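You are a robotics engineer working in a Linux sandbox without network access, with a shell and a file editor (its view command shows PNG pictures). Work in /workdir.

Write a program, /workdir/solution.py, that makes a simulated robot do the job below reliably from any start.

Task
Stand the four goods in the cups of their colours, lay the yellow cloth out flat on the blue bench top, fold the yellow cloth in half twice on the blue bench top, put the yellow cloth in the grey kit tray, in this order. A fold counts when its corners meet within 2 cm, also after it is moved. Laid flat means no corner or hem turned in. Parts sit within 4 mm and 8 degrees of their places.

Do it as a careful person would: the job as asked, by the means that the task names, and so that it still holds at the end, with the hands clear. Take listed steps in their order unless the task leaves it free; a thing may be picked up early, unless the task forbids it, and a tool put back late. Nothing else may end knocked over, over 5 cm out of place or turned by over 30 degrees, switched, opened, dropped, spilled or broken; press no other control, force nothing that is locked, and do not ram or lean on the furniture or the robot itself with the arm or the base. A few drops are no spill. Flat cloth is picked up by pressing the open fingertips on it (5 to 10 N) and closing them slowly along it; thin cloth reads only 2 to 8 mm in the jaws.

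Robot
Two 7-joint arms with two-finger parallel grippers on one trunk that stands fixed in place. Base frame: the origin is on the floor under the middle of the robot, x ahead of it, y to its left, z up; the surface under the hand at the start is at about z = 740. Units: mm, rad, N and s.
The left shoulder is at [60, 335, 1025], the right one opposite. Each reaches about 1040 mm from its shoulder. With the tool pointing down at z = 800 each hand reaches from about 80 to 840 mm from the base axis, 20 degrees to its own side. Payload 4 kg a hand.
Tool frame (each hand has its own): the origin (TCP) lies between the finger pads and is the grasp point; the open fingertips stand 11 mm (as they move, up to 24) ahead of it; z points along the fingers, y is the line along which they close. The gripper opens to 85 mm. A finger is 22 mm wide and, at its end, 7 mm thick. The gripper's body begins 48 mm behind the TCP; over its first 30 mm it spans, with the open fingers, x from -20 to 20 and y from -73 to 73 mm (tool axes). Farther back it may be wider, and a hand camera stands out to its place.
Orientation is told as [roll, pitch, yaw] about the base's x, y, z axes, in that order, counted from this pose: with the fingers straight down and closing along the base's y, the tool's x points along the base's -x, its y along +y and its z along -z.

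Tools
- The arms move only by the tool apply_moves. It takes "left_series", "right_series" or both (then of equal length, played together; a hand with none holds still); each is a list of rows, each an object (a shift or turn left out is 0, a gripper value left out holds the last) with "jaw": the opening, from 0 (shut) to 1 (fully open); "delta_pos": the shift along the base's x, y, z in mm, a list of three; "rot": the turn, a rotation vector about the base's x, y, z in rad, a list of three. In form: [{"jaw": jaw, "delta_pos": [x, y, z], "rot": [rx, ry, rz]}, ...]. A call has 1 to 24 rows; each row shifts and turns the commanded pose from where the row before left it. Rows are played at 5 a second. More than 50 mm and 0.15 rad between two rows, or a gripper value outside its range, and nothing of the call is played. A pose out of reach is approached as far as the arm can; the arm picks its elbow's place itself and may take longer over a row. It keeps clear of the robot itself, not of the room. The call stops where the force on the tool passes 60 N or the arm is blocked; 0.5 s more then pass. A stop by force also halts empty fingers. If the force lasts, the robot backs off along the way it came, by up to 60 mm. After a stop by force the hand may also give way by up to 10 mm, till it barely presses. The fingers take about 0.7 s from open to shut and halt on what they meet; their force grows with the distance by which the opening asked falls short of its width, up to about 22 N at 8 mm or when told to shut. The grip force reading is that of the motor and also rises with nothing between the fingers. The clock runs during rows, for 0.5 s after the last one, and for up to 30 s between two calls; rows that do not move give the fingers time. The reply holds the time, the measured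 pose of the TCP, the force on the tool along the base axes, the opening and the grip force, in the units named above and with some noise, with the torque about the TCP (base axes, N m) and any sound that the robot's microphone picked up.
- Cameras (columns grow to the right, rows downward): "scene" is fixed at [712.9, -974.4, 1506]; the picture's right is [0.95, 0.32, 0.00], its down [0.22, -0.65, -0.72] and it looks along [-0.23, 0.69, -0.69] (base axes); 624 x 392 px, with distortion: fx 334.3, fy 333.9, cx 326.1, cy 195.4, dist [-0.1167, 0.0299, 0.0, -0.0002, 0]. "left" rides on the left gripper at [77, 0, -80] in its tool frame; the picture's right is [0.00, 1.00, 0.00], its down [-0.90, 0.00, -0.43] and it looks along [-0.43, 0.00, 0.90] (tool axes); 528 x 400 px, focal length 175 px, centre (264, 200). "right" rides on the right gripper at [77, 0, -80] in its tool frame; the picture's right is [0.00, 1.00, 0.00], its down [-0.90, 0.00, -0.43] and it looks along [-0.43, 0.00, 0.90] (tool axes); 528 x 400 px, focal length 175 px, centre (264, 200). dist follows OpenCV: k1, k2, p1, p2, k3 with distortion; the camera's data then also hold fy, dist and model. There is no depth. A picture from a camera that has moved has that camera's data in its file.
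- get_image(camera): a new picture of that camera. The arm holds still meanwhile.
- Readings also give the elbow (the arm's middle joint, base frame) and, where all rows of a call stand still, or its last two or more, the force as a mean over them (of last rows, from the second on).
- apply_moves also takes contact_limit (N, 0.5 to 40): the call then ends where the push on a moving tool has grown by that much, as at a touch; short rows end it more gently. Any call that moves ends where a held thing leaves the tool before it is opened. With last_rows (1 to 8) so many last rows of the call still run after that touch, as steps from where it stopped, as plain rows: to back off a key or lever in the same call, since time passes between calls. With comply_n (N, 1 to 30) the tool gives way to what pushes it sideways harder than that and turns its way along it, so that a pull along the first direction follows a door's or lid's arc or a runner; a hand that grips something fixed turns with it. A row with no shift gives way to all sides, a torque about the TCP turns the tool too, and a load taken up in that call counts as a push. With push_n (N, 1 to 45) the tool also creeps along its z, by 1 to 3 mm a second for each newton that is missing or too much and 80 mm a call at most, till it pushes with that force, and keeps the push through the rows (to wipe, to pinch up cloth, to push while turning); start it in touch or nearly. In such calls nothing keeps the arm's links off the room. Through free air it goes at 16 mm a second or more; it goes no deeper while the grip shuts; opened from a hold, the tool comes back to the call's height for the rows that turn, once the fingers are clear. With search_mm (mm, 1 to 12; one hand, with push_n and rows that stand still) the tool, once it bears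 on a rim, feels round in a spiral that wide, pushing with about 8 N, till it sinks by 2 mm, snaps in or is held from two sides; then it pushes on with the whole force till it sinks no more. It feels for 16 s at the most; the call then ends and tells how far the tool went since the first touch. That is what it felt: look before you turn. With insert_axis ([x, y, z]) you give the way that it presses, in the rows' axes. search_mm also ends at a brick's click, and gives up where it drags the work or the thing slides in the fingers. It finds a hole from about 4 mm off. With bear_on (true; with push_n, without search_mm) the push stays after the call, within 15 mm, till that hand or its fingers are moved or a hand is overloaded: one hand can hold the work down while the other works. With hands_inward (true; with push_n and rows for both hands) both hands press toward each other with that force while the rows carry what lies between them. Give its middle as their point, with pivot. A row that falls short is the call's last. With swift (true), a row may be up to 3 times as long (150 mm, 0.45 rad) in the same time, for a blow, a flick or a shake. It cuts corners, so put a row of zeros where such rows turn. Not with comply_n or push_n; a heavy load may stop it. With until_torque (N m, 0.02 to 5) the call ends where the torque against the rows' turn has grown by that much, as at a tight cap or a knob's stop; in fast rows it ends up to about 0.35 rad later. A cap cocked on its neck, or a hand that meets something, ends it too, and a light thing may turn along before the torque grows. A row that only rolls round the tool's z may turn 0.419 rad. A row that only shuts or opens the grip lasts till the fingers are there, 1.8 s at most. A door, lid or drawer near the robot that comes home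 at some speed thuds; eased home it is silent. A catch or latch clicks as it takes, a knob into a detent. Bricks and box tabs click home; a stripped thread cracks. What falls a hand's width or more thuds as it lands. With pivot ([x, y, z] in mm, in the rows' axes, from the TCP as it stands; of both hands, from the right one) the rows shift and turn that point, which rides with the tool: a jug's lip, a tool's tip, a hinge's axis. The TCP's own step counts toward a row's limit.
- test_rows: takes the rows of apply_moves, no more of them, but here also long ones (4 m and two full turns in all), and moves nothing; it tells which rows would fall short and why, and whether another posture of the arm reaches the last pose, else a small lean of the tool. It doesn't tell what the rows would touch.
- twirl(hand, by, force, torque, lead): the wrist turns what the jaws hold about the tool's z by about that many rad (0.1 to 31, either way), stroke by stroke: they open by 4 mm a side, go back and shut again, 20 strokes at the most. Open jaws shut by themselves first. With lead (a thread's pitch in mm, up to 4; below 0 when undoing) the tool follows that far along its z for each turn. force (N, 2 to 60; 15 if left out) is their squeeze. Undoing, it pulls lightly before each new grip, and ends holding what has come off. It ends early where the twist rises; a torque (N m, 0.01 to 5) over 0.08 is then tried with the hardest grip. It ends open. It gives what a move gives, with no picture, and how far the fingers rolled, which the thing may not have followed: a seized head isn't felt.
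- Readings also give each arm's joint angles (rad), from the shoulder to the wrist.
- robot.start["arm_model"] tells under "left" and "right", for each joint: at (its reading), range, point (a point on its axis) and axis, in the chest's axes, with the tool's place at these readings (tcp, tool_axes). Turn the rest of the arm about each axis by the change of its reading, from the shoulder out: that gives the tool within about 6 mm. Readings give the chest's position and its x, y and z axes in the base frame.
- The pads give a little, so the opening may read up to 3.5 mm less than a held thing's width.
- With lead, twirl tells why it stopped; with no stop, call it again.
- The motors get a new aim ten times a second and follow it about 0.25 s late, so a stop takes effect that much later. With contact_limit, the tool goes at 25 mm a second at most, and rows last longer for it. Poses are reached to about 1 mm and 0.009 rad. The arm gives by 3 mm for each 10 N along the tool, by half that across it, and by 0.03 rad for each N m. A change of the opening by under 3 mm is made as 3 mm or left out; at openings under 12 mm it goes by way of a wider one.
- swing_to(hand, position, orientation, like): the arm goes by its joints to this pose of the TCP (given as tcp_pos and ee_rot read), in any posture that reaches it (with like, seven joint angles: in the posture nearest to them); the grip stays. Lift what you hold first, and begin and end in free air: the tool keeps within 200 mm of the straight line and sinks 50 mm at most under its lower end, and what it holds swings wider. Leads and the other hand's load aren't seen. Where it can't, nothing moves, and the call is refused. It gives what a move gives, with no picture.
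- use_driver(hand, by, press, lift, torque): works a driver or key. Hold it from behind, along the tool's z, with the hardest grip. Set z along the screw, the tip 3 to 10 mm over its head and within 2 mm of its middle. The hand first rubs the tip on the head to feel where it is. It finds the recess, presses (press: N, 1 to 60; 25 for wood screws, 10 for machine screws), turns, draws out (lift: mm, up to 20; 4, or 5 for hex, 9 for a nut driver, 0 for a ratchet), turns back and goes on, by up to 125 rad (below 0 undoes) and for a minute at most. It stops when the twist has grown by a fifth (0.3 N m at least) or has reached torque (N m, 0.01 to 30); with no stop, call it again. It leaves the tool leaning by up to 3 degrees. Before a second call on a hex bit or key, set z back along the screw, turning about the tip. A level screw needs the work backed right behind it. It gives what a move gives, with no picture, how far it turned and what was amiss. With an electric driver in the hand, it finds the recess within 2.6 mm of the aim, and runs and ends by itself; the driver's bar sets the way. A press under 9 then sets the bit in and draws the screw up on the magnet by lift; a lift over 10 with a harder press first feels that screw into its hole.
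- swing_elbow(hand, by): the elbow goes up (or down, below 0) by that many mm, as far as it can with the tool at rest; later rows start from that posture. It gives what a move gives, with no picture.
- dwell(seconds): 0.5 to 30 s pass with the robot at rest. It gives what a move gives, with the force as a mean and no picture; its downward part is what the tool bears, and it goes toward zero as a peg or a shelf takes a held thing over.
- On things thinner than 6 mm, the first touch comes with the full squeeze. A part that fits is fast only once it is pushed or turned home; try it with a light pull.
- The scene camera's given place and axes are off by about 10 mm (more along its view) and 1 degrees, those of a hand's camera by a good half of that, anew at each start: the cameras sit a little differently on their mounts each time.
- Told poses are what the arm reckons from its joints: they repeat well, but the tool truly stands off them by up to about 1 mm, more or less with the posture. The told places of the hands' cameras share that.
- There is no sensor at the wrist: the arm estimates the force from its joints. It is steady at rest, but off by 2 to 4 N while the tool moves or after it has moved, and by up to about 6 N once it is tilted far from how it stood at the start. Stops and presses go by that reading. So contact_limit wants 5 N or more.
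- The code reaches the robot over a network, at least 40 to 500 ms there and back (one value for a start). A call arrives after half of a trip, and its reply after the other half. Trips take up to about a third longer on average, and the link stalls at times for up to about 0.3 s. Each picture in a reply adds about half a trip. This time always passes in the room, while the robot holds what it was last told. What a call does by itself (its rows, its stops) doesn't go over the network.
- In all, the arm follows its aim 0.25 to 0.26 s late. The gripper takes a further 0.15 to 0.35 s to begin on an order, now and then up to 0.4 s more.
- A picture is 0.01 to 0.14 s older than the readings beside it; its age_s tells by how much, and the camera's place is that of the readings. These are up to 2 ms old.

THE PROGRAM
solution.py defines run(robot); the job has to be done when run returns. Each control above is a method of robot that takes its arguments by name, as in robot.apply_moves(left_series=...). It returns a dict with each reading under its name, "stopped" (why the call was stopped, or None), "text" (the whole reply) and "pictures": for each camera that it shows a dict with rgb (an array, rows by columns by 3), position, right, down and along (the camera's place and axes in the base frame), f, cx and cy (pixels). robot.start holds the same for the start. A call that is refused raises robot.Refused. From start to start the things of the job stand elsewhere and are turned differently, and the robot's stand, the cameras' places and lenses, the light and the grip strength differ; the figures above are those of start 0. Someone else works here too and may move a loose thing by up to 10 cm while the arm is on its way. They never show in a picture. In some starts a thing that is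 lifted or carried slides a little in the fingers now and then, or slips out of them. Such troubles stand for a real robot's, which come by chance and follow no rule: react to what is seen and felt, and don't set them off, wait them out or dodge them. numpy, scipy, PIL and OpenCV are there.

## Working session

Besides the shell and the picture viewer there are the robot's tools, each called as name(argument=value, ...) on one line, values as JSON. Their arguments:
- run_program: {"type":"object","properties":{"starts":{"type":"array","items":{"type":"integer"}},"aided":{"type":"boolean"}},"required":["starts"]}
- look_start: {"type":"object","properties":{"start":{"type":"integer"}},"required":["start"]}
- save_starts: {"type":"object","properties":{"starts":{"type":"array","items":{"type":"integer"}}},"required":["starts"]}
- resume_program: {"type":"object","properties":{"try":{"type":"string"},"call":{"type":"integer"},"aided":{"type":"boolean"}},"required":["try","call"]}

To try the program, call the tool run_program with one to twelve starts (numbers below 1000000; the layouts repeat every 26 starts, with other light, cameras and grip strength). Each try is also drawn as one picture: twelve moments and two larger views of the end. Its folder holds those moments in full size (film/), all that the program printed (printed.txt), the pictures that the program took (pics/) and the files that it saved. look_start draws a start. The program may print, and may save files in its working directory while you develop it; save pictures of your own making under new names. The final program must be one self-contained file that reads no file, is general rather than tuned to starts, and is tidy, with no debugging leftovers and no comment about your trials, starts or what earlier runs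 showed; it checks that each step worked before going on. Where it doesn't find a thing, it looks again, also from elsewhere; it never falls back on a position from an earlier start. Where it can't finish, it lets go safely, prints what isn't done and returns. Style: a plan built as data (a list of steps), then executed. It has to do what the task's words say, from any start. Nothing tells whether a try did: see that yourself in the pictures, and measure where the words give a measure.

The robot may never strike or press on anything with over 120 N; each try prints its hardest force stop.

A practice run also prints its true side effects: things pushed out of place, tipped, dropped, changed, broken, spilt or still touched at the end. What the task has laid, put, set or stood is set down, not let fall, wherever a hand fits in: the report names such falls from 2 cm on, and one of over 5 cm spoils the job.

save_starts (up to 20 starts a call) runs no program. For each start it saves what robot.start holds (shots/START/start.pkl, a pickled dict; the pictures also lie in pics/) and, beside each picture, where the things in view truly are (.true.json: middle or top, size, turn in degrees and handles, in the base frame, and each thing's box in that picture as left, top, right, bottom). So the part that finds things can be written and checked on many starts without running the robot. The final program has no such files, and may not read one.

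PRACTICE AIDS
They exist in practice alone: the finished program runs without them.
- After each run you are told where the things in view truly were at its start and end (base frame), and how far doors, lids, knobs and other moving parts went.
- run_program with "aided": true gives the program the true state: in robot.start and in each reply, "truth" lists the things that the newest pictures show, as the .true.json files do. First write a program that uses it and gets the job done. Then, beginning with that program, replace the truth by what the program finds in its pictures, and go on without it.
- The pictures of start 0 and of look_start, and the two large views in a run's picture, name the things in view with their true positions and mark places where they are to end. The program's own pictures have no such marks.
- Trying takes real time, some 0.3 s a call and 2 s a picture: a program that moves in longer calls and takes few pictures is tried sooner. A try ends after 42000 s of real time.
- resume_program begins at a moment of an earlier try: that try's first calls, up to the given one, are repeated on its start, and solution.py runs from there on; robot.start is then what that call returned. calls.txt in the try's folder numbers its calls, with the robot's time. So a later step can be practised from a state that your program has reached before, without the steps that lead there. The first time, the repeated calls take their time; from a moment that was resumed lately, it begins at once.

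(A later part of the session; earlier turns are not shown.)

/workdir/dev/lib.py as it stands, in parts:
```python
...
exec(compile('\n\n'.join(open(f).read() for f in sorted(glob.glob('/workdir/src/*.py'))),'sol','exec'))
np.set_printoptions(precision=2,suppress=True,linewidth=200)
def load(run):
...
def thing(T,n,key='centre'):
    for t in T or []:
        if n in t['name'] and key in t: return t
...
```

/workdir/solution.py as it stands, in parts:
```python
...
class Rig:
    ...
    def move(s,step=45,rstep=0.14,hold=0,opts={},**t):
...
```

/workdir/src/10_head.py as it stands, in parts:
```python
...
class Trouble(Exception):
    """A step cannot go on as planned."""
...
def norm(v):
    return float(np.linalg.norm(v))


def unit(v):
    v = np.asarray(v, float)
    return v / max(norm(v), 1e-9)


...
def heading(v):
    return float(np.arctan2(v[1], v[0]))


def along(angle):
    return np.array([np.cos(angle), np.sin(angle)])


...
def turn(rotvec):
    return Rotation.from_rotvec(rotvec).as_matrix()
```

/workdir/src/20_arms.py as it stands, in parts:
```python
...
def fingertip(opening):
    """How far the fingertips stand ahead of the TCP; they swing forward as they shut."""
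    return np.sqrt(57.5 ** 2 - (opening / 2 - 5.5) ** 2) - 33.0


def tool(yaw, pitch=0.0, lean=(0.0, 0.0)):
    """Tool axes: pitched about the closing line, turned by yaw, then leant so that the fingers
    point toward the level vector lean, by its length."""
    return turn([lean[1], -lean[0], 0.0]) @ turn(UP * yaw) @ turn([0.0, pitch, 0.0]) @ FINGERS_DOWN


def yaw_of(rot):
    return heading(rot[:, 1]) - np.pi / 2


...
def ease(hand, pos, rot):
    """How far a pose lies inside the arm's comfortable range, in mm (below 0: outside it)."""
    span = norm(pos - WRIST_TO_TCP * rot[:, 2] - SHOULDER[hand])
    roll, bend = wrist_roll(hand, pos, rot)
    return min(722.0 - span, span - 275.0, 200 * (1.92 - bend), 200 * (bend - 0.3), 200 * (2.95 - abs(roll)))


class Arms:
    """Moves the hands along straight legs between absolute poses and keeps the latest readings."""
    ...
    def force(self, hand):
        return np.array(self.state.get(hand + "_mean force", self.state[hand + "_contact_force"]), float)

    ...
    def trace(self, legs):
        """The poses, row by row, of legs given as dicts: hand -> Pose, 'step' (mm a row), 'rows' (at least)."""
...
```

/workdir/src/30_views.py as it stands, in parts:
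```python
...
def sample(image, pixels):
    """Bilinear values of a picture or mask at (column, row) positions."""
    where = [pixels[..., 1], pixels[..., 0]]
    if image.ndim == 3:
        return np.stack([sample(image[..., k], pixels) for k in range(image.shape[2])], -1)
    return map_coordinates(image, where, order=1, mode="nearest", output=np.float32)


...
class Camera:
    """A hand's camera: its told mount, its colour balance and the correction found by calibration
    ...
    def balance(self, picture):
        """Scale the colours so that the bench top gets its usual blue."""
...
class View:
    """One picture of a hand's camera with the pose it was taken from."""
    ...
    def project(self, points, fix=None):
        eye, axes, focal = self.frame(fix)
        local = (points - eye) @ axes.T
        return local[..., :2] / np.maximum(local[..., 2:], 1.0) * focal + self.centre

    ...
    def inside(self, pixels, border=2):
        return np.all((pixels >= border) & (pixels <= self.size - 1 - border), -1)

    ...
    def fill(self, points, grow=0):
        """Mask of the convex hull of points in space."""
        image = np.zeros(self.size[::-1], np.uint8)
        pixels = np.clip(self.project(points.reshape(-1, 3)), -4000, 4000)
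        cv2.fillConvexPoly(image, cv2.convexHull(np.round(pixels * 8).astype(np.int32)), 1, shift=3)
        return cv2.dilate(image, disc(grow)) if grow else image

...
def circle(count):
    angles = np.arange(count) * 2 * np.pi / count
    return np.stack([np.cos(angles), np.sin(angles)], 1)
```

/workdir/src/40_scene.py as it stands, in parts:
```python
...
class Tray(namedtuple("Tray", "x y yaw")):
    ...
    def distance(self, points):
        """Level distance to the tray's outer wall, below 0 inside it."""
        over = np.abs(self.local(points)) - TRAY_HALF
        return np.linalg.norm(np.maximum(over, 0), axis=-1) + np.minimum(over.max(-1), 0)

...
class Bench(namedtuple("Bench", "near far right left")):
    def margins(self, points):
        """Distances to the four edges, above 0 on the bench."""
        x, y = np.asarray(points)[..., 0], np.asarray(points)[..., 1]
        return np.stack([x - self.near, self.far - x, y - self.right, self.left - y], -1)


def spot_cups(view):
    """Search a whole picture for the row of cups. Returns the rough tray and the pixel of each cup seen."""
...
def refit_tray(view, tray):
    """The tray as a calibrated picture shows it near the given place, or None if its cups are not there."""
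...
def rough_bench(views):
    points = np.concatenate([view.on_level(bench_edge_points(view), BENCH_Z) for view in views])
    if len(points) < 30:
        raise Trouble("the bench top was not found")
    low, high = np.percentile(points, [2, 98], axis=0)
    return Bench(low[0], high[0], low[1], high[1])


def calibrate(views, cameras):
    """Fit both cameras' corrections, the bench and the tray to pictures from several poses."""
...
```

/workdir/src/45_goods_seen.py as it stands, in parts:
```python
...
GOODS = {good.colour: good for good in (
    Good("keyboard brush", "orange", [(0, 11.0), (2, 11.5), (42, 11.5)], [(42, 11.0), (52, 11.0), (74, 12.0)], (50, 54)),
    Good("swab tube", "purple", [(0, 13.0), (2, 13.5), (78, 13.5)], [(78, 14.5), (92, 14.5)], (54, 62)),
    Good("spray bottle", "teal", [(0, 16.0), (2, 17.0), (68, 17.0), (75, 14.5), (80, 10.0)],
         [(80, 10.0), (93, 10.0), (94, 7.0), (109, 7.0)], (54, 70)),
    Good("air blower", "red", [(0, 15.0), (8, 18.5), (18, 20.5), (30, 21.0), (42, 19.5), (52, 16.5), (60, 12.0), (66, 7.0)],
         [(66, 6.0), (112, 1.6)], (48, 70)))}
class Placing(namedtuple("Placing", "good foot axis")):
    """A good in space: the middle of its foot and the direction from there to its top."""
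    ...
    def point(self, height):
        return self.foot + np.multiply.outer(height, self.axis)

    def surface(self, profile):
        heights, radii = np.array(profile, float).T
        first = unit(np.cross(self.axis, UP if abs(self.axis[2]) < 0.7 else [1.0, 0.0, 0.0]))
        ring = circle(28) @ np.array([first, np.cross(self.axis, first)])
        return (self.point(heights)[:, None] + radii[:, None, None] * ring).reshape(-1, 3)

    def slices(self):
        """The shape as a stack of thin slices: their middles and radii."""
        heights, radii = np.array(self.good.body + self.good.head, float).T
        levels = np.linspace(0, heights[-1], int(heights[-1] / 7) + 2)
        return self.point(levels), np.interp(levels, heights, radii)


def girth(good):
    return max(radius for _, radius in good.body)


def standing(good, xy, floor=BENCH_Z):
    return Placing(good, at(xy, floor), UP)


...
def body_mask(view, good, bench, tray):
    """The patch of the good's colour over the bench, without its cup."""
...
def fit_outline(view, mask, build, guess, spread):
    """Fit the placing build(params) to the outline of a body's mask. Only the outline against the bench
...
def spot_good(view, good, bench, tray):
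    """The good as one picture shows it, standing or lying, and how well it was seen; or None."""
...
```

```bash
cd /workdir; python3 - <<'E'
p='src/45_goods_seen.py'; s=open(p).read()
s=s.replace('[(0, 11.0), (2, 11.5), (42, 11.5)]','[(0, 10.2), (2, 11.2), (42, 11.2)]')
s=s.replace('[(0, 16.0), (2, 17.0), (68, 17.0), (75, 14.5), (80, 10.0)]','[(0, 14.5), (2, 16.6), (68, 16.6), (75, 14.2), (80, 10.5)]')
s=s.replace('[(0, 15.0), (8, 18.5), (18, 20.5), (30, 21.0), (42, 19.5), (52, 16.5), (60, 12.0), (66, 7.0)]','[(0, 16.0), (8, 19.4), (20, 20.4), (40, 20.4), (52, 18.0), (60, 14.5), (66, 7.4)]')
s=s.replace('''        heights, radii = np.array(profile, float).T
        first''','''        heights, radii = np.array(profile, float).T
        first''').replace("def surface(self, profile):","def surface(self, profile, count=28):").replace("ring = circle(28) @","ring = circle(count) @")
a=s.index("    def slices(self):"); b=s.index("def girth")
s=s[:a]+'''    def cloud(self):
        """Points all over the good."""
        heights, radii = np.array(self.good.body + self.good.head, float).T
        levels = np.linspace(0, heights[-1], int(heights[-1] / 8) + 2)
        return self.surface(list(zip(levels, np.interp(levels, heights, radii))), 12)

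    def carried(self, before, after):
        """Where the good is once the hand that holds it has gone from one pose to another."""
        change = after.rot @ before.rot.T
        return Placing(self.good, after.pos + change @ (self.foot - before.pos), change @ self.axis)


'''+s[b:]
open(p,'w').write(s)
E
cat > src/50_job.py <<'E'
# ---------------------------------------------------------------- what the robot knows, and looking around

def hand_boxes(opening):
    """The hand as boxes in tool axes: their middles and half sizes."""
    tip, half = fingertip(opening), opening / 2
    spans = [((-20, 20), (-max(half + 31, 58), max(half + 31, 58)), (-78, -48)),    # body
             ((-42, 42), (-62, 62), (-105, -78)),
             ((-62, 46), (-46, 46), (-330, -105)),                                # wrist
             ((35, 108), (-16, 16), (-112, -62)),                                 # camera
             ((35, 95), (-48, 48), (-180, -120))]
    for s in (-1, 1):
        spans += [((-11, 11), sorted((s * half, s * (half + 9))), (tip - 22, tip)),
                  ((-13, 13), sorted((s * half, s * (half + 17))), (tip - 42, tip - 22)),
                  ((-20, 20), sorted((s * half, s * (half + 31))), (-48, tip - 42))]
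    spans = np.array(spans, float)
    return spans.mean(2), (spans[..., 1] - spans[..., 0]) / 2


def hand_corners(pose):
    middles, halves = hand_boxes(pose.jaw)
    signs = np.array(list(itertools.product((-1, 1), repeat=3)))
    return pose.pos + (middles[:, None] + halves[:, None] * signs).reshape(-1, 3) @ pose.rot.T


def hand_gap(pose, points, boxes=slice(None)):
    """The least distance from the hand to any of the points."""
    if not len(points):
        return 99.0
    middles, halves = hand_boxes(pose.jaw)
    over = np.abs(((points - pose.pos) @ pose.rot)[:, None] - middles[boxes]) - halves[boxes]
    return float((np.linalg.norm(np.maximum(over, 0), axis=2) + np.minimum(over.max(2), 0)).min())


class Job:
    """The robot together with all that it has found out."""

    def __init__(self, robot):
        self.robot, self.arms = robot, Arms(robot)
        self.cameras, self.views = {}, []
        for hand in HANDS:
            picture = robot.start["pictures"][hand]
            self.cameras[hand] = Camera(picture, self.arms.pos(hand))
            self.cameras[hand].balance(picture)
            self.views.append(View(hand, self.cameras[hand], picture, self.arms.pos(hand)))
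        self.bench = self.tray = None
        self.goods, self.seated = {}, set()
        self.heap = np.zeros((0, 3))

    def look(self, hand):
        picture = self.robot.get_image(camera=hand)["pictures"][hand]
        self.views = self.views[-15:] + [View(hand, self.cameras[hand], picture, self.arms.pos(hand))]
        return self.views[-1]

    def pose(self, hand):
        return Pose(self.arms.pos(hand), self.arms.rot(hand), self.arms.opening(hand))

    def go(self, *legs, **options):
        """Move, and treat any stop as trouble."""
        stopped = self.arms.move(*legs, **options)
        if stopped:
            raise Trouble(stopped)

    def wall_gap(self, pose):
        """The least distance from the hand to the walls behind and left of the bench."""
        return float(self.bench.margins(hand_corners(pose))[:, [1, 3]].min())

    def obstacles(self, without=None):
        """Points on the tray and on the goods."""
        ahead, left = (np.linspace(-half, half, int(half / 4)) for half in TRAY_HALF)
        rim = [self.tray.point(u, v) for u in ahead for v in left[[0, -1]]]
        rim += [self.tray.point(u, v) for u in (ahead[0], CUP_ROW - 35, ahead[-1]) for v in left]
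        cups = [self.tray.cup(colour) + (radius + 2) * circle(16) for colour, (_, radius) in CUPS.items()]
        goods = [placing.cloud() for colour, placing in self.goods.items() if colour != without]
        return np.concatenate([at(rim, TRAY_RIM_Z), at(np.concatenate(cups), CUP_RIM_Z)] + goods)

    def resting(self, hand):
        """A pose high up at the hand's own side, out of the other hand's way."""
        y = min(self.bench.left - 190, 340.0) if hand == "left" else -400.0
        return Pose(np.array([400.0, y, 1080.0]), tool(SIDE[hand] * 1.2), JAW_MAX)


NOD = 0.25  # a pitch that turns the camera's view further down
TRAVEL_Z = BENCH_Z + 135  # fingertips at this height pass over every good


def viewpoint(hand, xy, z, yaw, pitch=0.0):
    """A pose from which the hand's camera has xy well in view, drawn in until the arm reaches it."""
    rot = tool(yaw, pitch)
    pos = at(xy, z) + at(along(yaw), 0.0) * (77 - (z + 80 - BENCH_Z) * np.tan(0.36 - pitch))
    for _ in range(60):
        if ease(hand, pos, rot) > 0:
            break
        outward = unit(at(pos - SHOULDER[hand], 0.0))
        pos = pos + 10 * outward * (1 if norm((pos - SHOULDER[hand])[:2]) < 450 else -1)
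    return Pose(pos, rot, JAW_MAX)


def facing(hand, xy, twist):
    """The yaw that points away from the hand's shoulder toward xy, twisted the way that its wrist turns."""
    return heading(xy - SHOULDER[hand][:2]) + SIDE[hand] * twist


def bench_tour(job, height=1020.0):
    """Pictures from above that together cover the bench."""
    bench = job.bench
    for hand, y in (("right", bench.right + 250), ("right", bench.right + 500), ("left", bench.left - 280)):
        for x in (bench.near + 180, bench.far - 150):
            xy = np.array([x, y])
            other = HANDS[hand == "left"]
            job.go({hand: Pose(at(job.arms.pos(hand), max(job.arms.pos(hand)[2], TRAVEL_Z + 40)))},
                   {hand: viewpoint(hand, xy, height, facing(hand, xy, 0.5)), other: job.resting(other)}, {})
            yield job.look(hand)


def find_tray(job):
    """Search for the cups: in the latest picture first, then all over the bench."""
    for view in itertools.chain(job.views[-1:], bench_tour(job)):
        found = spot_cups(view)
        if found:
            job.tray = refit_tray(view, found[0]) or found[0]
            return
    raise Trouble("the tray's cups were not found")


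def trace_heap(views, bench):
    """Points that are yellow in every picture that shows them."""
    grid = np.stack(np.meshgrid(np.arange(bench.near, bench.far, 12.0), np.arange(bench.right, bench.left, 12.0),
                                BENCH_Z + np.array([8.0, 30, 50, 70])), -1).reshape(-1, 3)
    yellow, bare = np.zeros(len(grid)), np.zeros(len(grid))
    for view in views:
        pixels = view.project(grid)
        yellow += view.inside(pixels) * sample(view.mask("yellow"), pixels)
        bare += view.inside(pixels) * sample(view.mask("blue"), pixels)
    return grid[(yellow > 1.5) & (bare < 0.5)]


def get_bearings(job):
    """Look at the cups and the bench's edges from several poses, and calibrate both cameras on them."""
    job.bench = rough_bench(job.views)
    find_tray(job)
    for _ in range(3):
        cups = job.tray.point(CUP_ROW, 0)
        end = np.array([(job.bench.near + job.bench.far) / 2 - 60, job.bench.left - 230])
        views = []
        for z, twist, pitch in ((1000, 0.25, 0.0), (880, 0.25, NOD), (880, 1.6, 0.1), (880, 3.1, 0.1)):
            left = Pose(at([np.clip(end[0], 420, 600), min(end[1], 330)], z + 15), tool(twist + 0.4 * (twist < 3), 0.0), JAW_MAX)
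            job.go({"right": viewpoint("right", cups, z, facing("right", cups, twist), pitch), "left": left}, {})
            views += [job.look(hand) for hand in HANDS]
        job.bench, job.tray, agreement = calibrate(views, job.cameras)
        if agreement > 0.85:
            job.heap = trace_heap(views, job.bench)
            return
    raise Trouble("the cameras could not be calibrated")
E
cat > src/60_goods.py <<'E'
# ---------------------------------------------------------------- standing the goods in their cups

CARRIER = "right"
# A way to move a good: the hand's pose where it takes it and where it lets go, and whether that is the cup.
Transfer = namedtuple("Transfer", "placing pick put into_cup merit")


def shows_seated(view, good, job):
    """Whether the picture shows the good upright in its cup; None if it shows too little of it."""
    mask = body_mask(view, good, job.bench, job.tray) > 0
    if mask.sum() < 40:
        return None
    expected = view.fill(standing(good, job.tray.cup(good.colour), TRAY_FLOOR_Z).surface(good.body), 3)
    return bool(expected[mask].mean() > 0.93)


def find_goods(job, colours, views):
    """Note where the pictures show these goods, touring the bench for any that they miss."""
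    def read(pictures):
        for colour in colours:
            sightings = [s for s in (spot_good(v, GOODS[colour], job.bench, job.tray) for v in pictures) if s]
            if sightings:
                job.goods[colour] = max(sightings, key=lambda sighting: sighting[1])[0]
        return [colour for colour in colours if colour not in job.goods]

    for colour in colours:
        job.goods.pop(colour, None)
    colours = read(views)
    tours = itertools.chain(bench_tour(job), bench_tour(job, 900.0))
    while colours:
        view = next(tours, None)
        if view is None:
            return
        colours = read([view])


def wide(good):
    return 2 * girth(good) + 24


def ajar(good):
    return 2 * girth(good) + 9


def grip_height(good, pitch):
    """The lowest grip that keeps the fingertips above the cup's rim and the palm clear of the good's top."""
    for height in np.arange(good.grip[0], good.grip[1] + 1, 2.0):
        pose = Pose(UP * height, tool(0.0, pitch), 2 * girth(good))
        if hand_corners(pose)[:, 2].min() > 24 and hand_gap(pose, standing(good, [0, 0], 0.0).cloud(), slice(5)) > 4:
            return height
    return None


def pose_merit(job, pose, points, heap=()):
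    """How safe and easy a pose is, along with the straight way up from it; 0 is the least to accept."""
    points = points[np.linalg.norm(points[:, :2] - pose.pos[:2], axis=1) < 230]
    high = pose._replace(pos=pose.pos + 90 * UP)
    merit = min(14.0, ease(CARRIER, pose.pos, pose.rot), ease(CARRIER, high.pos, high.rot))
    if merit >= 0:
        merit = min(merit, job.wall_gap(pose) - 15, hand_gap(pose, heap) + 4)
    for rise in (0, 25, 55):
        if merit >= 0:
            merit = min(merit, hand_gap(pose._replace(pos=pose.pos + rise * UP), points) - 2.5)
    return merit


def best_upright_pose(job, placing, pitch, height, opening, points, heap=()):
    """The best yaw for a hand on an upright good, as (merit, pose)."""
    tcp = placing.point(height)
    poses = [Pose(tcp, tool(facing(CARRIER, tcp[:2], twist), pitch), opening) for twist in np.arange(0.25, 5.2, 0.2)]
    merits = [pose_merit(job, pose, points, heap) for pose in poses]
    best = max(range(len(poses)), key=lambda k: merits[k] - 0.05 * abs(k - 6) - 50 * (merits[k] < 0))
    return merits[best], poses[best]


def free_spot(job, good, near):
    """A bare place on the bench, within easy reach, to stand a good on for a new grip."""
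    bench = job.bench
    grid = np.stack(np.meshgrid(np.arange(max(bench.near + 60, 380), min(bench.far - 130, 640), 20.0),
                                np.arange(bench.right + 70, 60, 20.0)), -1).reshape(-1, 2)
    taken = np.concatenate([job.obstacles(good.colour), job.heap])[::3, :2]
    room = np.minimum(np.linalg.norm(grid[:, None] - taken, axis=2).min(1), job.tray.distance(grid))
    return grid[np.argmax(np.minimum(room, 90) - 0.08 * np.linalg.norm(grid - near, axis=1))]


def plan_transfer(job, placing):
    """The best way to take the good to its cup, else to a spot where it can be gripped better."""
    good = placing.good
    points = job.obstacles(good.colour)
    spot = standing(good, free_spot(job, good, placing.foot[:2]))
    options = []
    if not placing.upright:
        yaw = heading(placing.axis)
        for pitch, way in itertools.product((0.8, 0.55, 1.0), (1, -1)):
            rot = tool(yaw + (np.pi if way < 0 else 0.0), way * pitch)
            pick = Pose(placing.point(min(good.body[-1][0] - 8, 44.0)), rot, 2 * girth(good))
            floor = placing.foot[2] - girth(good)
            pick = Pose(pick.pos + rot[:, 2] * (hand_corners(pick)[:, 2].min() - floor - 3) / -rot[2, 2], rot, wide(good))
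            height = (pick.pos - placing.foot) @ placing.axis
            upended = -way * (np.pi / 2 - pitch)
            merit, put = best_upright_pose(job, spot, upended, height, wide(good), points, job.heap)
            put = put._replace(pos=put.pos + spot.foot - placing.carried(pick, put).foot)
            merit = min(merit, pose_merit(job, pick, points, job.heap))
            options.append(Transfer(placing, pick, put, False, merit - 30 - 100 * (merit < 0) - 5 * abs(pitch - 0.8)))
        return max(options, key=lambda option: option.merit)
    cup = standing(good, job.tray.cup(good.colour), TRAY_FLOOR_Z)
    for pitch in (0.0, 0.3, -0.3, 0.5, -0.5, 0.7, -0.7, 0.9, -0.9):
        height = grip_height(good, pitch)
        if height is None:
            continue
        pick_merit, pick = best_upright_pose(job, placing, pitch, height, wide(good), points, job.heap)
        cost = 5 * abs(pitch) + 0.6 * (height - good.grip[0])
        for target, opening, into_cup in ((cup, ajar(good), True), (spot, wide(good), False)):
            merit, put = best_upright_pose(job, target, pitch, height, opening, points, () if into_cup else job.heap)
            merit = min(0.4 * pick_merit, merit)
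            options.append(Transfer(placing, pick, put, into_cup, merit - cost - 30 * (not into_cup) - 100 * (merit < 0)))
            if merit >= 0 or pick_merit < 0:
                break
    return max(options, key=lambda option: option.merit)


def above(pose, z=TRAVEL_Z):
    """The pose raised until the lowest part of the hand is at z."""
    return pose._replace(pos=pose.pos + UP * (z - hand_corners(pose)[:, 2].min()))


def rise(job, hand):
    """A leg straight up to where the hand passes over all goods, if it is not there yet."""
    here = job.pose(hand)
    return {hand: Pose(at(here.pos, max(here.pos[2], above(here).pos[2])))}


def travel(job, hand, goal):
    """Legs that take the empty hand over everything to a pose above the goods."""
    start = job.pose(hand)._replace(pos=rise(job, hand)[hand].pos)
    path = job.arms.trace([{hand: Pose(start.pos)}, {hand: goal}])[hand]
    lowest = min(hand_corners(p._replace(jaw=goal.jaw))[:, 2].min() for p in path if norm((p.pos - start.pos)[:2]) > 1 or p is path[-1])
    extra = UP * max(0.0, TRAVEL_Z - 5 - lowest)
    return [{hand: Pose(start.pos + extra)}, {hand: goal._replace(pos=goal.pos + extra)}, {hand: goal}]


def take(job, transfer):
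    """Close in on the good, checking its place on the way, and grip it. Returns where it sits in the
    fingers, or None if it was not there."""
    placing, pick = transfer.placing, transfer.pick
    good = placing.good
    job.go(*travel(job, CARRIER, above(pick)))
    for slack in (8.0, 6.0):
        view = job.look(CARRIER)
        seen = spot_good(view, good, job.bench, job.tray)
        if seen and (norm(seen[0].foot - placing.foot) > slack or seen[0].axis @ placing.axis < 0.99):
            job.goods[good.colour] = seen[0]
            return None
        if not seen and (slack == 8.0 or not view.fill(placing.surface(good.body))[view.mask(good.colour) > 0].any()):
            job.go(rise(job, CARRIER))
            find_goods(job, [good.colour], [])
            return None
        if seen:
            pick = pick._replace(pos=pick.pos + seen[0].point(45.0) - placing.point(45.0))
            placing = seen[0]
        if norm(pick.pos - job.arms.pos(CARRIER)) > 1.2:
            job.go({CARRIER: Pose(at(pick.pos, job.arms.pos(CARRIER)[2]))}, {CARRIER: pick, "step": 25}, {})
    job.go({CARRIER: Pose(jaw=2 * girth(good) + 6)}, {CARRIER: Pose(jaw=0.0), "rows": 3})
    if job.arms.opening(CARRIER) < girth(good):
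        job.go({CARRIER: Pose(jaw=wide(good)), "rows": 3}, rise(job, CARRIER))
        find_goods(job, [good.colour], [job.look(CARRIER)])
        return None
    here = job.pose(CARRIER)
    closing = here.rot[:, 1]
    axis = unit(placing.axis - closing * (closing @ placing.axis))
    return Placing(good, placing.foot - closing * (closing @ (placing.foot - here.pos)), axis)


def seen_in_hand(job, view, held):
    """The held good as the picture shows it: it may have slid along the fingers or swung between them."""
    here = job.pose(CARRIER)

    def build(params):
        swing = turn(here.rot[:, 1] * params[2])
        shift = params[0] * np.cross(here.rot[:, 1], held.axis) + params[1] * held.axis
        return Placing(held.good, here.pos + swing @ (held.foot - here.pos + shift), swing @ held.axis)

    mask = view.mask(held.good.colour) & view.fill(held.surface(held.good.body), 25)
    return fit_outline(view, mask, build, np.zeros(3), np.array([1.0, 4.0, 0.05]))


def carry_legs(job, held, put):
    """Legs that lift the held good just enough to pass over what lies on its way to above the put pose."""
    here = job.pose(CARRIER)
    points = np.concatenate([job.obstacles(held.good.colour), job.heap])
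    for foot_z in BENCH_Z + np.array([46.0, 70, 100, 135]):
        start = here.pos + UP * max(foot_z - held.cloud()[:, 2].min(), 0.0)
        goal = put.pos + UP * (foot_z - held.carried(here, put).foot[2])
        start[2] = max(start[2], goal[2])
        legs = [{CARRIER: Pose(start), "step": 30}, {CARRIER: Pose(goal, put.rot), "step": 36}]
        gap = 99.0
        for pose in job.arms.trace(legs)[CARRIER]:
            if norm((pose.pos - here.pos)[:2]) > 8 and norm((pose.pos - goal)[:2]) > 8:
                near = points[np.linalg.norm(points[:, :2] - pose.pos[:2], axis=1) < 170]
                load = held.carried(here, pose).cloud()[::2]
                gap = min(gap, hand_gap(pose._replace(jaw=here.jaw), near),
                          np.linalg.norm(near[::2, None] - load, axis=2).min(initial=99.0) - 3)
        if gap > 11:
            break
    return legs


def lower_to_rest(job, held, floor):
    """Lower the held good until it bears on something. Returns how far its foot then is above the floor."""
    start = job.pose(CARRIER)
    for _ in range(3):
        here = job.pose(CARRIER)
        gap = held.carried(start, here).foot[2] - floor
        touched = job.arms.move({CARRIER: Pose(here.pos - UP * (gap + 5)), "step": 5}, contact_limit=6.0)
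        before, gap = gap, held.carried(start, job.pose(CARRIER)).foot[2] - floor
        if gap < 9 or not touched or before - gap < 1.5:
            break
    return gap


def put_down(job, transfer, held):
    """Carry the held good to where the transfer ends and stand it there."""
    good, arms = held.good, job.arms
    grip = job.pose(CARRIER)
    reference, _ = seen_in_hand(job, job.look(CARRIER), held)
    put = transfer.put
    lift, across_bench = carry_legs(job, held, put)
    job.go(lift, across_bench, {})
    for attempt in range(4):
        view, here = job.look(CARRIER), job.pose(CARRIER)
        if here.jaw < girth(good):
            raise Trouble(f"the {good.name} slipped out")
        held, reference, grip = held.carried(grip, here), reference.carried(grip, here), here
        now, support = seen_in_hand(job, view, reference)
        debug("in hand", good.colour, now.foot - reference.foot, now.axis - reference.axis, support, here.jaw)
        target = transfer.placing.carried(transfer.pick, transfer.put).foot
        if transfer.into_cup:
            tray = refit_tray(view, job.tray)
            debug("tray", tray, job.tray)
            if tray is None:
                raise Trouble("the cups are not where they were")
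            job.tray = tray
            target = at(tray.cup(good.colour), TRAY_FLOOR_Z)
        hover = target + UP * (27 if transfer.into_cup else 12)
        rot = turn(np.cross(held.axis, UP)) @ here.rot
        shift = hover - held.carried(here, Pose(here.pos, rot)).foot
        job.go({CARRIER: Pose(here.pos + at(shift, 0.0), rot)}, {CARRIER: Pose(here.pos + shift), "step": 25}, {})
        debug("hover", held.carried(grip, job.pose(CARRIER)).foot - hover)
        gap = lower_to_rest(job, held.carried(grip, job.pose(CARRIER)), target[2])
        debug("gap", gap, arms.force(CARRIER))
        if gap > 11 and transfer.into_cup:
            arms.move({CARRIER: Pose(), "rows": 3}, push_n=8.0, search_mm=5.0, insert_axis=[0.0, 0.0, -1.0])
            gap = held.carried(grip, job.pose(CARRIER)).foot[2] - target[2]
            debug("searched", gap, arms.state["text"][-400:])
        if gap < 11:
            break
        job.go({CARRIER: Pose(at(arms.pos(CARRIER), here.pos[2])), "step": 25}, {})
    job.goods[good.colour] = held.carried(grip, job.pose(CARRIER))
    job.go({CARRIER: Pose(jaw=put.jaw), "rows": 4})
    job.go({**rise(job, CARRIER), "step": 30})


def stand_goods(job):
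    """Stand every good in its cup, shortest first where the others leave room for it."""
    find_goods(job, list(GOODS), [view for view in job.views if view.hand == CARRIER][-4:] + job.views[-2:-1])
    job.go({"left": job.resting("left")})
    for _ in range(20):
        waiting = [colour for colour in GOODS if colour in job.goods and colour not in job.seated]
        if not waiting:
            break
        transfers = []
        for colour in waiting:
            transfers.append(plan_transfer(job, job.goods[colour]))
            if transfers[-1].merit > -60:
                break
        transfer = max(transfers, key=lambda option: option.merit)
        good = transfer.placing.good
        debug("plan", good.colour, transfer.placing.foot, transfer.placing.axis, transfer.into_cup, transfer.merit,
              transfer.pick.pos, transfer.pick.rot[:, 2], yaw_of(transfer.pick.rot), yaw_of(transfer.put.rot))
        try:
            held = take(job, transfer)
            if held is None:
                continue
            debug("held", held.foot, job.arms.opening(CARRIER))
            put_down(job, transfer, held)
        except Trouble as trouble:
            note(f"{good.name}: {trouble}")
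            raise
        view = job.look(CARRIER)
        if transfer.into_cup and shows_seated(view, good, job):
            job.seated.add(good.colour)
            job.goods[good.colour] = standing(good, job.tray.cup(good.colour), TRAY_FLOOR_Z)
        else:
            find_goods(job, [good.colour], [view])
    missing = [GOODS[colour].name for colour in GOODS if colour not in job.seated]
    if missing:
        raise Trouble("not in its cup: " + ", ".join(missing))
E
cat > src/90_plan.py <<'E'
# ---------------------------------------------------------------- the plan

PLAN = [
    ("find the bench and the tray", get_bearings),
    ("stand the four goods in their cups", stand_goods),
]


def run(robot):
    job = Job(robot)
    for index, (title, step) in enumerate(PLAN):
        try:
            step(job)
        except Trouble as trouble:
            note(f"Stopped: {trouble}.")
            note("Not done: " + "; ".join(title for title, _ in PLAN[index:]))
            return
        note(f"Done: {title}.")
E
cat > dev/hook.py <<'E'
# ======== dev only
import pickle as _pk, time as _tm, traceback as _tb
np.set_printoptions(precision=2, suppress=True, linewidth=220)
_f = open('dbg.txt', 'w'); _LOG = []
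def _fmt(x):
    if isinstance(x, (float, np.floating)): return '%.2f' % x
    if isinstance(x, (Tray, Bench)): return str(np.array(x))
    return str(x)
def debug(*a): print('   ', *map(_fmt, a), file=_f, flush=True)
def note(*a): print('##', *a, file=_f, flush=True)
class _Rec:
    def __init__(s, r): s._r = r; s.start = r.start; s.Refused = r.Refused; _LOG.append(('start', r.start, {}))
    def __getattr__(s, n):
        def f(**k):
            t = _tm.time(); r = getattr(s._r, n)(**k); r.pop('arm_model', None); _LOG.append((n, r, k))
            o = {a: b for a, b in k.items() if 'series' not in a}
            if 'left_tcp_pos' in r:
                hs = [h for h in HANDS if h + '_series' in k or k.get('hand') == h]
                print(len(_LOG) - 1, 't%.1f' % r['t'], n if n != 'apply_moves' else 'mv%d' % len(k[hs[0] + '_series']), o or '',
                      *['%s%s w%.1f F%s e%d' % (h[0], np.round(r[h + '_tcp_pos']).astype(int).tolist(), r[h + '_gripper_width'], np.round(r[h + '_contact_force']).astype(int).tolist(), r[h + '_elbow'][1]) for h in hs],
                      r['stopped'] or '', *[f'{a}: {b}' for a, b in r.items() if 'reach' in a or 'sound' in a or 'heard' in a], file=_f, flush=True)
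            else: print(len(_LOG) - 1, n, o, file=_f, flush=True)
            return r
        return f
_run = run
def run(robot):
    t = _tm.time()
    try: _run(_Rec(robot))
    except Exception: print(_tb.format_exc(), file=_f, flush=True); print('CRASH')
    finally:
        print('wall %.0f cpu %.0f' % (_tm.time() - t, _tm.process_time()), file=_f, flush=True)
        _pk.dump(_LOG, open('log.pkl', 'wb'))
E
cat > dev/build.sh <<'E'
#!/bin/bash
# usage: build.sh [extra files inserted before the hook]
cd /workdir; (for f in src/*.py "$@" dev/hook.py; do cat $f; echo; echo; done) > solution.py; python3 -m py_compile solution.py
E
chmod +x dev/build.sh; dev/build.sh; sed -i 's/^np.set_printoptions/def debug(*a): print("   ",*a)\nnp.set_printoptions/' dev/lib.py
cat > dev/t_plan.py <<'E'
from lib import *
import json
for s in range(26):
    d=pickle.load(open(f'shots/{s}/start.pkl','rb')); T=sum([json.load(open(f'shots/{s}/pics/000_{c}.true.json'))['things'] for c in('scene','left','right')],[])
    class R: start=d
    job=Job(R); rb=rough_bench(job.views); f=spot_cups(job.views[-1])
    bt=thing(T,'bench','top')['top']; job.bench=Bench(bt[0]-289,bt[0]+289,bt[1]-549,bt[1]+549); t=thing(T,'tray'); job.tray=Tray(*t['centre'][:2],np.radians(t['yaw']+90))
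    o=f'{s} {np.round(np.array(rb)-job.bench).astype(int)} {None if not f else np.round(np.array(f[0])-job.tray).astype(int)}'
    job.goods={c:standing(g,thing(T,c)['centre'][:2]) for c,g in GOODS.items()}; job.heap=trace_heap(job.views,job.bench); t0=time.process_time()
    for c,g in GOODS.items():
        tr=plan_transfer(job,job.goods[c]); o+=f' |{c[0]} {int(tr.into_cup)} m{tr.merit:.0f} p{-np.arcsin(tr.pick.rot[2,0]):.1f} h{tr.pick.pos[2]-740:.0f}'
        job.goods[c]=standing(g,job.tray.cup(c),744)
    print(o,'%.1fs'%(time.process_time()-t0))
E
python3 dev/t_plan.py
```

```text
0 [-6 -5 -8  1] [-7 -6  0] |o 1 m1 p-0.3 h52 |p 1 m6 p-0.0 h54 |t 1 m2 p0.7 h54 |r 1 m-3 p-0.5 h50 1.9s
1 [ -9  27 -12  13] [13 -8  0] |o 1 m4 p-0.0 h50 |p 1 m6 p-0.0 h54 |t 1 m2 p-0.7 h54 |r 1 m-3 p0.5 h50 1.8s
2 [ -9  15 -10   0] [-5 -8  0] |o 1 m4 p-0.0 h50 |p 1 m6 p-0.0 h54 |t 1 m2 p-0.7 h54 |r 1 m-3 p0.5 h50 2.1s
3 [ 2 -8 12 -8] [-5  1  0] |o 1 m4 p-0.0 h50 |p 1 m6 p-0.0 h54 |t 1 m2 p0.7 h54 |r 1 m-3 p-0.5 h50 1.8s
4 [-1 10  0 -2] [-1 -2  0] |o 1 m4 p-0.0 h50 |p 1 m6 p-0.0 h54 |t 1 m2 p0.7 h54 |r 1 m-3 p-0.5 h50 2.2s
5 [ -5   7 -15  -4] [  2 -10   0] |o 1 m4 p-0.0 h50 |p 1 m6 p-0.0 h54 |t 1 m-2 p-0.7 h54 |r 1 m-8 p-0.3 h68 2.1s
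6 [-5  2 -2  2] [-3  2  0] |o 1 m3 p-0.0 h50 |p 1 m6 p-0.0 h54 |t 1 m2 p-0.7 h54 |r 1 m-2 p0.5 h50 2.4s
7 [-11   9  -5   4] [4 3 0] |o 1 m4 p-0.0 h50 |p 1 m4 p-0.3 h54 |t 1 m2 p-0.7 h54 |r 1 m-8 p-0.3 h68 1.6s
8 [ -4  16 -35  -3] [ 2 -2  0] |o 1 m4 p-0.0 h50 |p 1 m6 p-0.0 h54 |t 1 m2 p-0.7 h54 |r 1 m-3 p0.5 h50 2.2s
9 [-2 10  0 17] [-1 -1  0] |o 1 m4 p-0.0 h50 |p 1 m6 p-0.0 h54 |t 1 m2 p0.7 h54 |r 1 m-3 p-0.5 h50 2.2s
10 [ -4  -5  -3 -10] [ 0 -4  0] |o 1 m4 p-0.0 h50 |p 1 m4 p-0.3 h54 |t 1 m2 p0.7 h54 |r 1 m-3 p-0.5 h50 2.1s
11 [-1 13  3  6] [5 4 0] |o 1 m1 p-0.3 h52 |p 1 m6 p-0.0 h54 |t 1 m2 p-0.7 h54 |r 1 m-3 p0.5 h50 1.5s
12 [-12   1  -8   2] [-3 -2  0] |o 1 m4 p-0.0 h50 |p 1 m6 p-0.0 h54 |t 1 m2 p-0.7 h54 |r 1 m-4 p-0.5 h50 1.9s
13 [-2 -1  2 -9] [0 1 0] |o 1 m4 p-0.0 h50 |p 1 m6 p-0.0 h54 |t 1 m2 p0.7 h54 |r 1 m-3 p-0.5 h50 2.1s
14 [-10   2  -2   7] [-15   1   0] |o 1 m4 p-0.0 h50 |p 1 m6 p-0.0 h54 |t 1 m2 p-0.7 h54 |r 1 m-3 p0.5 h50 1.7s
15 [-12   2  -5  -6] [3 1 0] |o 1 m4 p-0.0 h50 |p 1 m6 p-0.0 h54 |t 1 m2 p-0.7 h54 |r 1 m-3 p0.5 h50 2.2s
16 [ 5  9 -7 11] [ 4 -2  0] |o 1 m4 p-0.0 h50 |p 1 m6 p-0.0 h54 |t 1 m2 p-0.7 h54 |r 1 m-2 p0.5 h50 2.2s
17 [ 5 13 -6  0] [ 5 -5  0] |o 1 m1 p0.3 h52 |p 1 m6 p-0.0 h54 |t 1 m2 p0.7 h54 |r 1 m-3 p-0.5 h50 2.0s
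18 [38 25 -2 -2] [12  2  0] |o 1 m4 p-0.0 h50 |p 1 m6 p-0.0 h54 |t 1 m2 p-0.7 h54 |r 1 m-2 p0.5 h50 1.9s
19 [-8  3 -5  6] [0 3 0] |o 1 m4 p-0.0 h50 |p 1 m6 p-0.0 h54 |t 1 m2 p0.7 h54 |r 1 m-8 p-0.0 h70 2.1s
20 [-5 11 11 -3] [-2  8  0] |o 1 m4 p-0.0 h50 |p 1 m6 p-0.0 h54 |t 1 m2 p0.7 h54 |r 1 m-3 p-0.5 h50 2.1s
21 [ -8   4 -12   7] [-1 -6  0] |o 1 m4 p-0.0 h50 |p 1 m6 p-0.0 h54 |t 1 m2 p-0.7 h54 |r 1 m-3 p0.5 h50 1.7s
22 [-2  4 -2  8] [-3 -2  0] |o 1 m4 p-0.0 h50 |p 1 m6 p-0.0 h54 |t 1 m-2 p-0.7 h54 |r 1 m-3 p-0.5 h50 1.8s
23 [ -7   3 -15   3] [-5  1  0] |o 1 m4 p-0.0 h50 |p 1 m6 p-0.0 h54 |t 1 m2 p-0.7 h54 |r 1 m-2 p0.5 h50 2.4s
24 [-9  7  5  5] [-11   1   0] |o 1 m1 p0.3 h52 |p 1 m6 p-0.0 h54 |t 1 m2 p-0.7 h54 |r 1 m-2 p0.5 h50 2.0s
25 [64  5 -5  8] [1 1 0] |o 1 m4 p-0.0 h50 |p 1 m6 p-0.0 h54 |t 1 m2 p-0.7 h54 |r 1 m-2 p0.5 h50 2.4s
```

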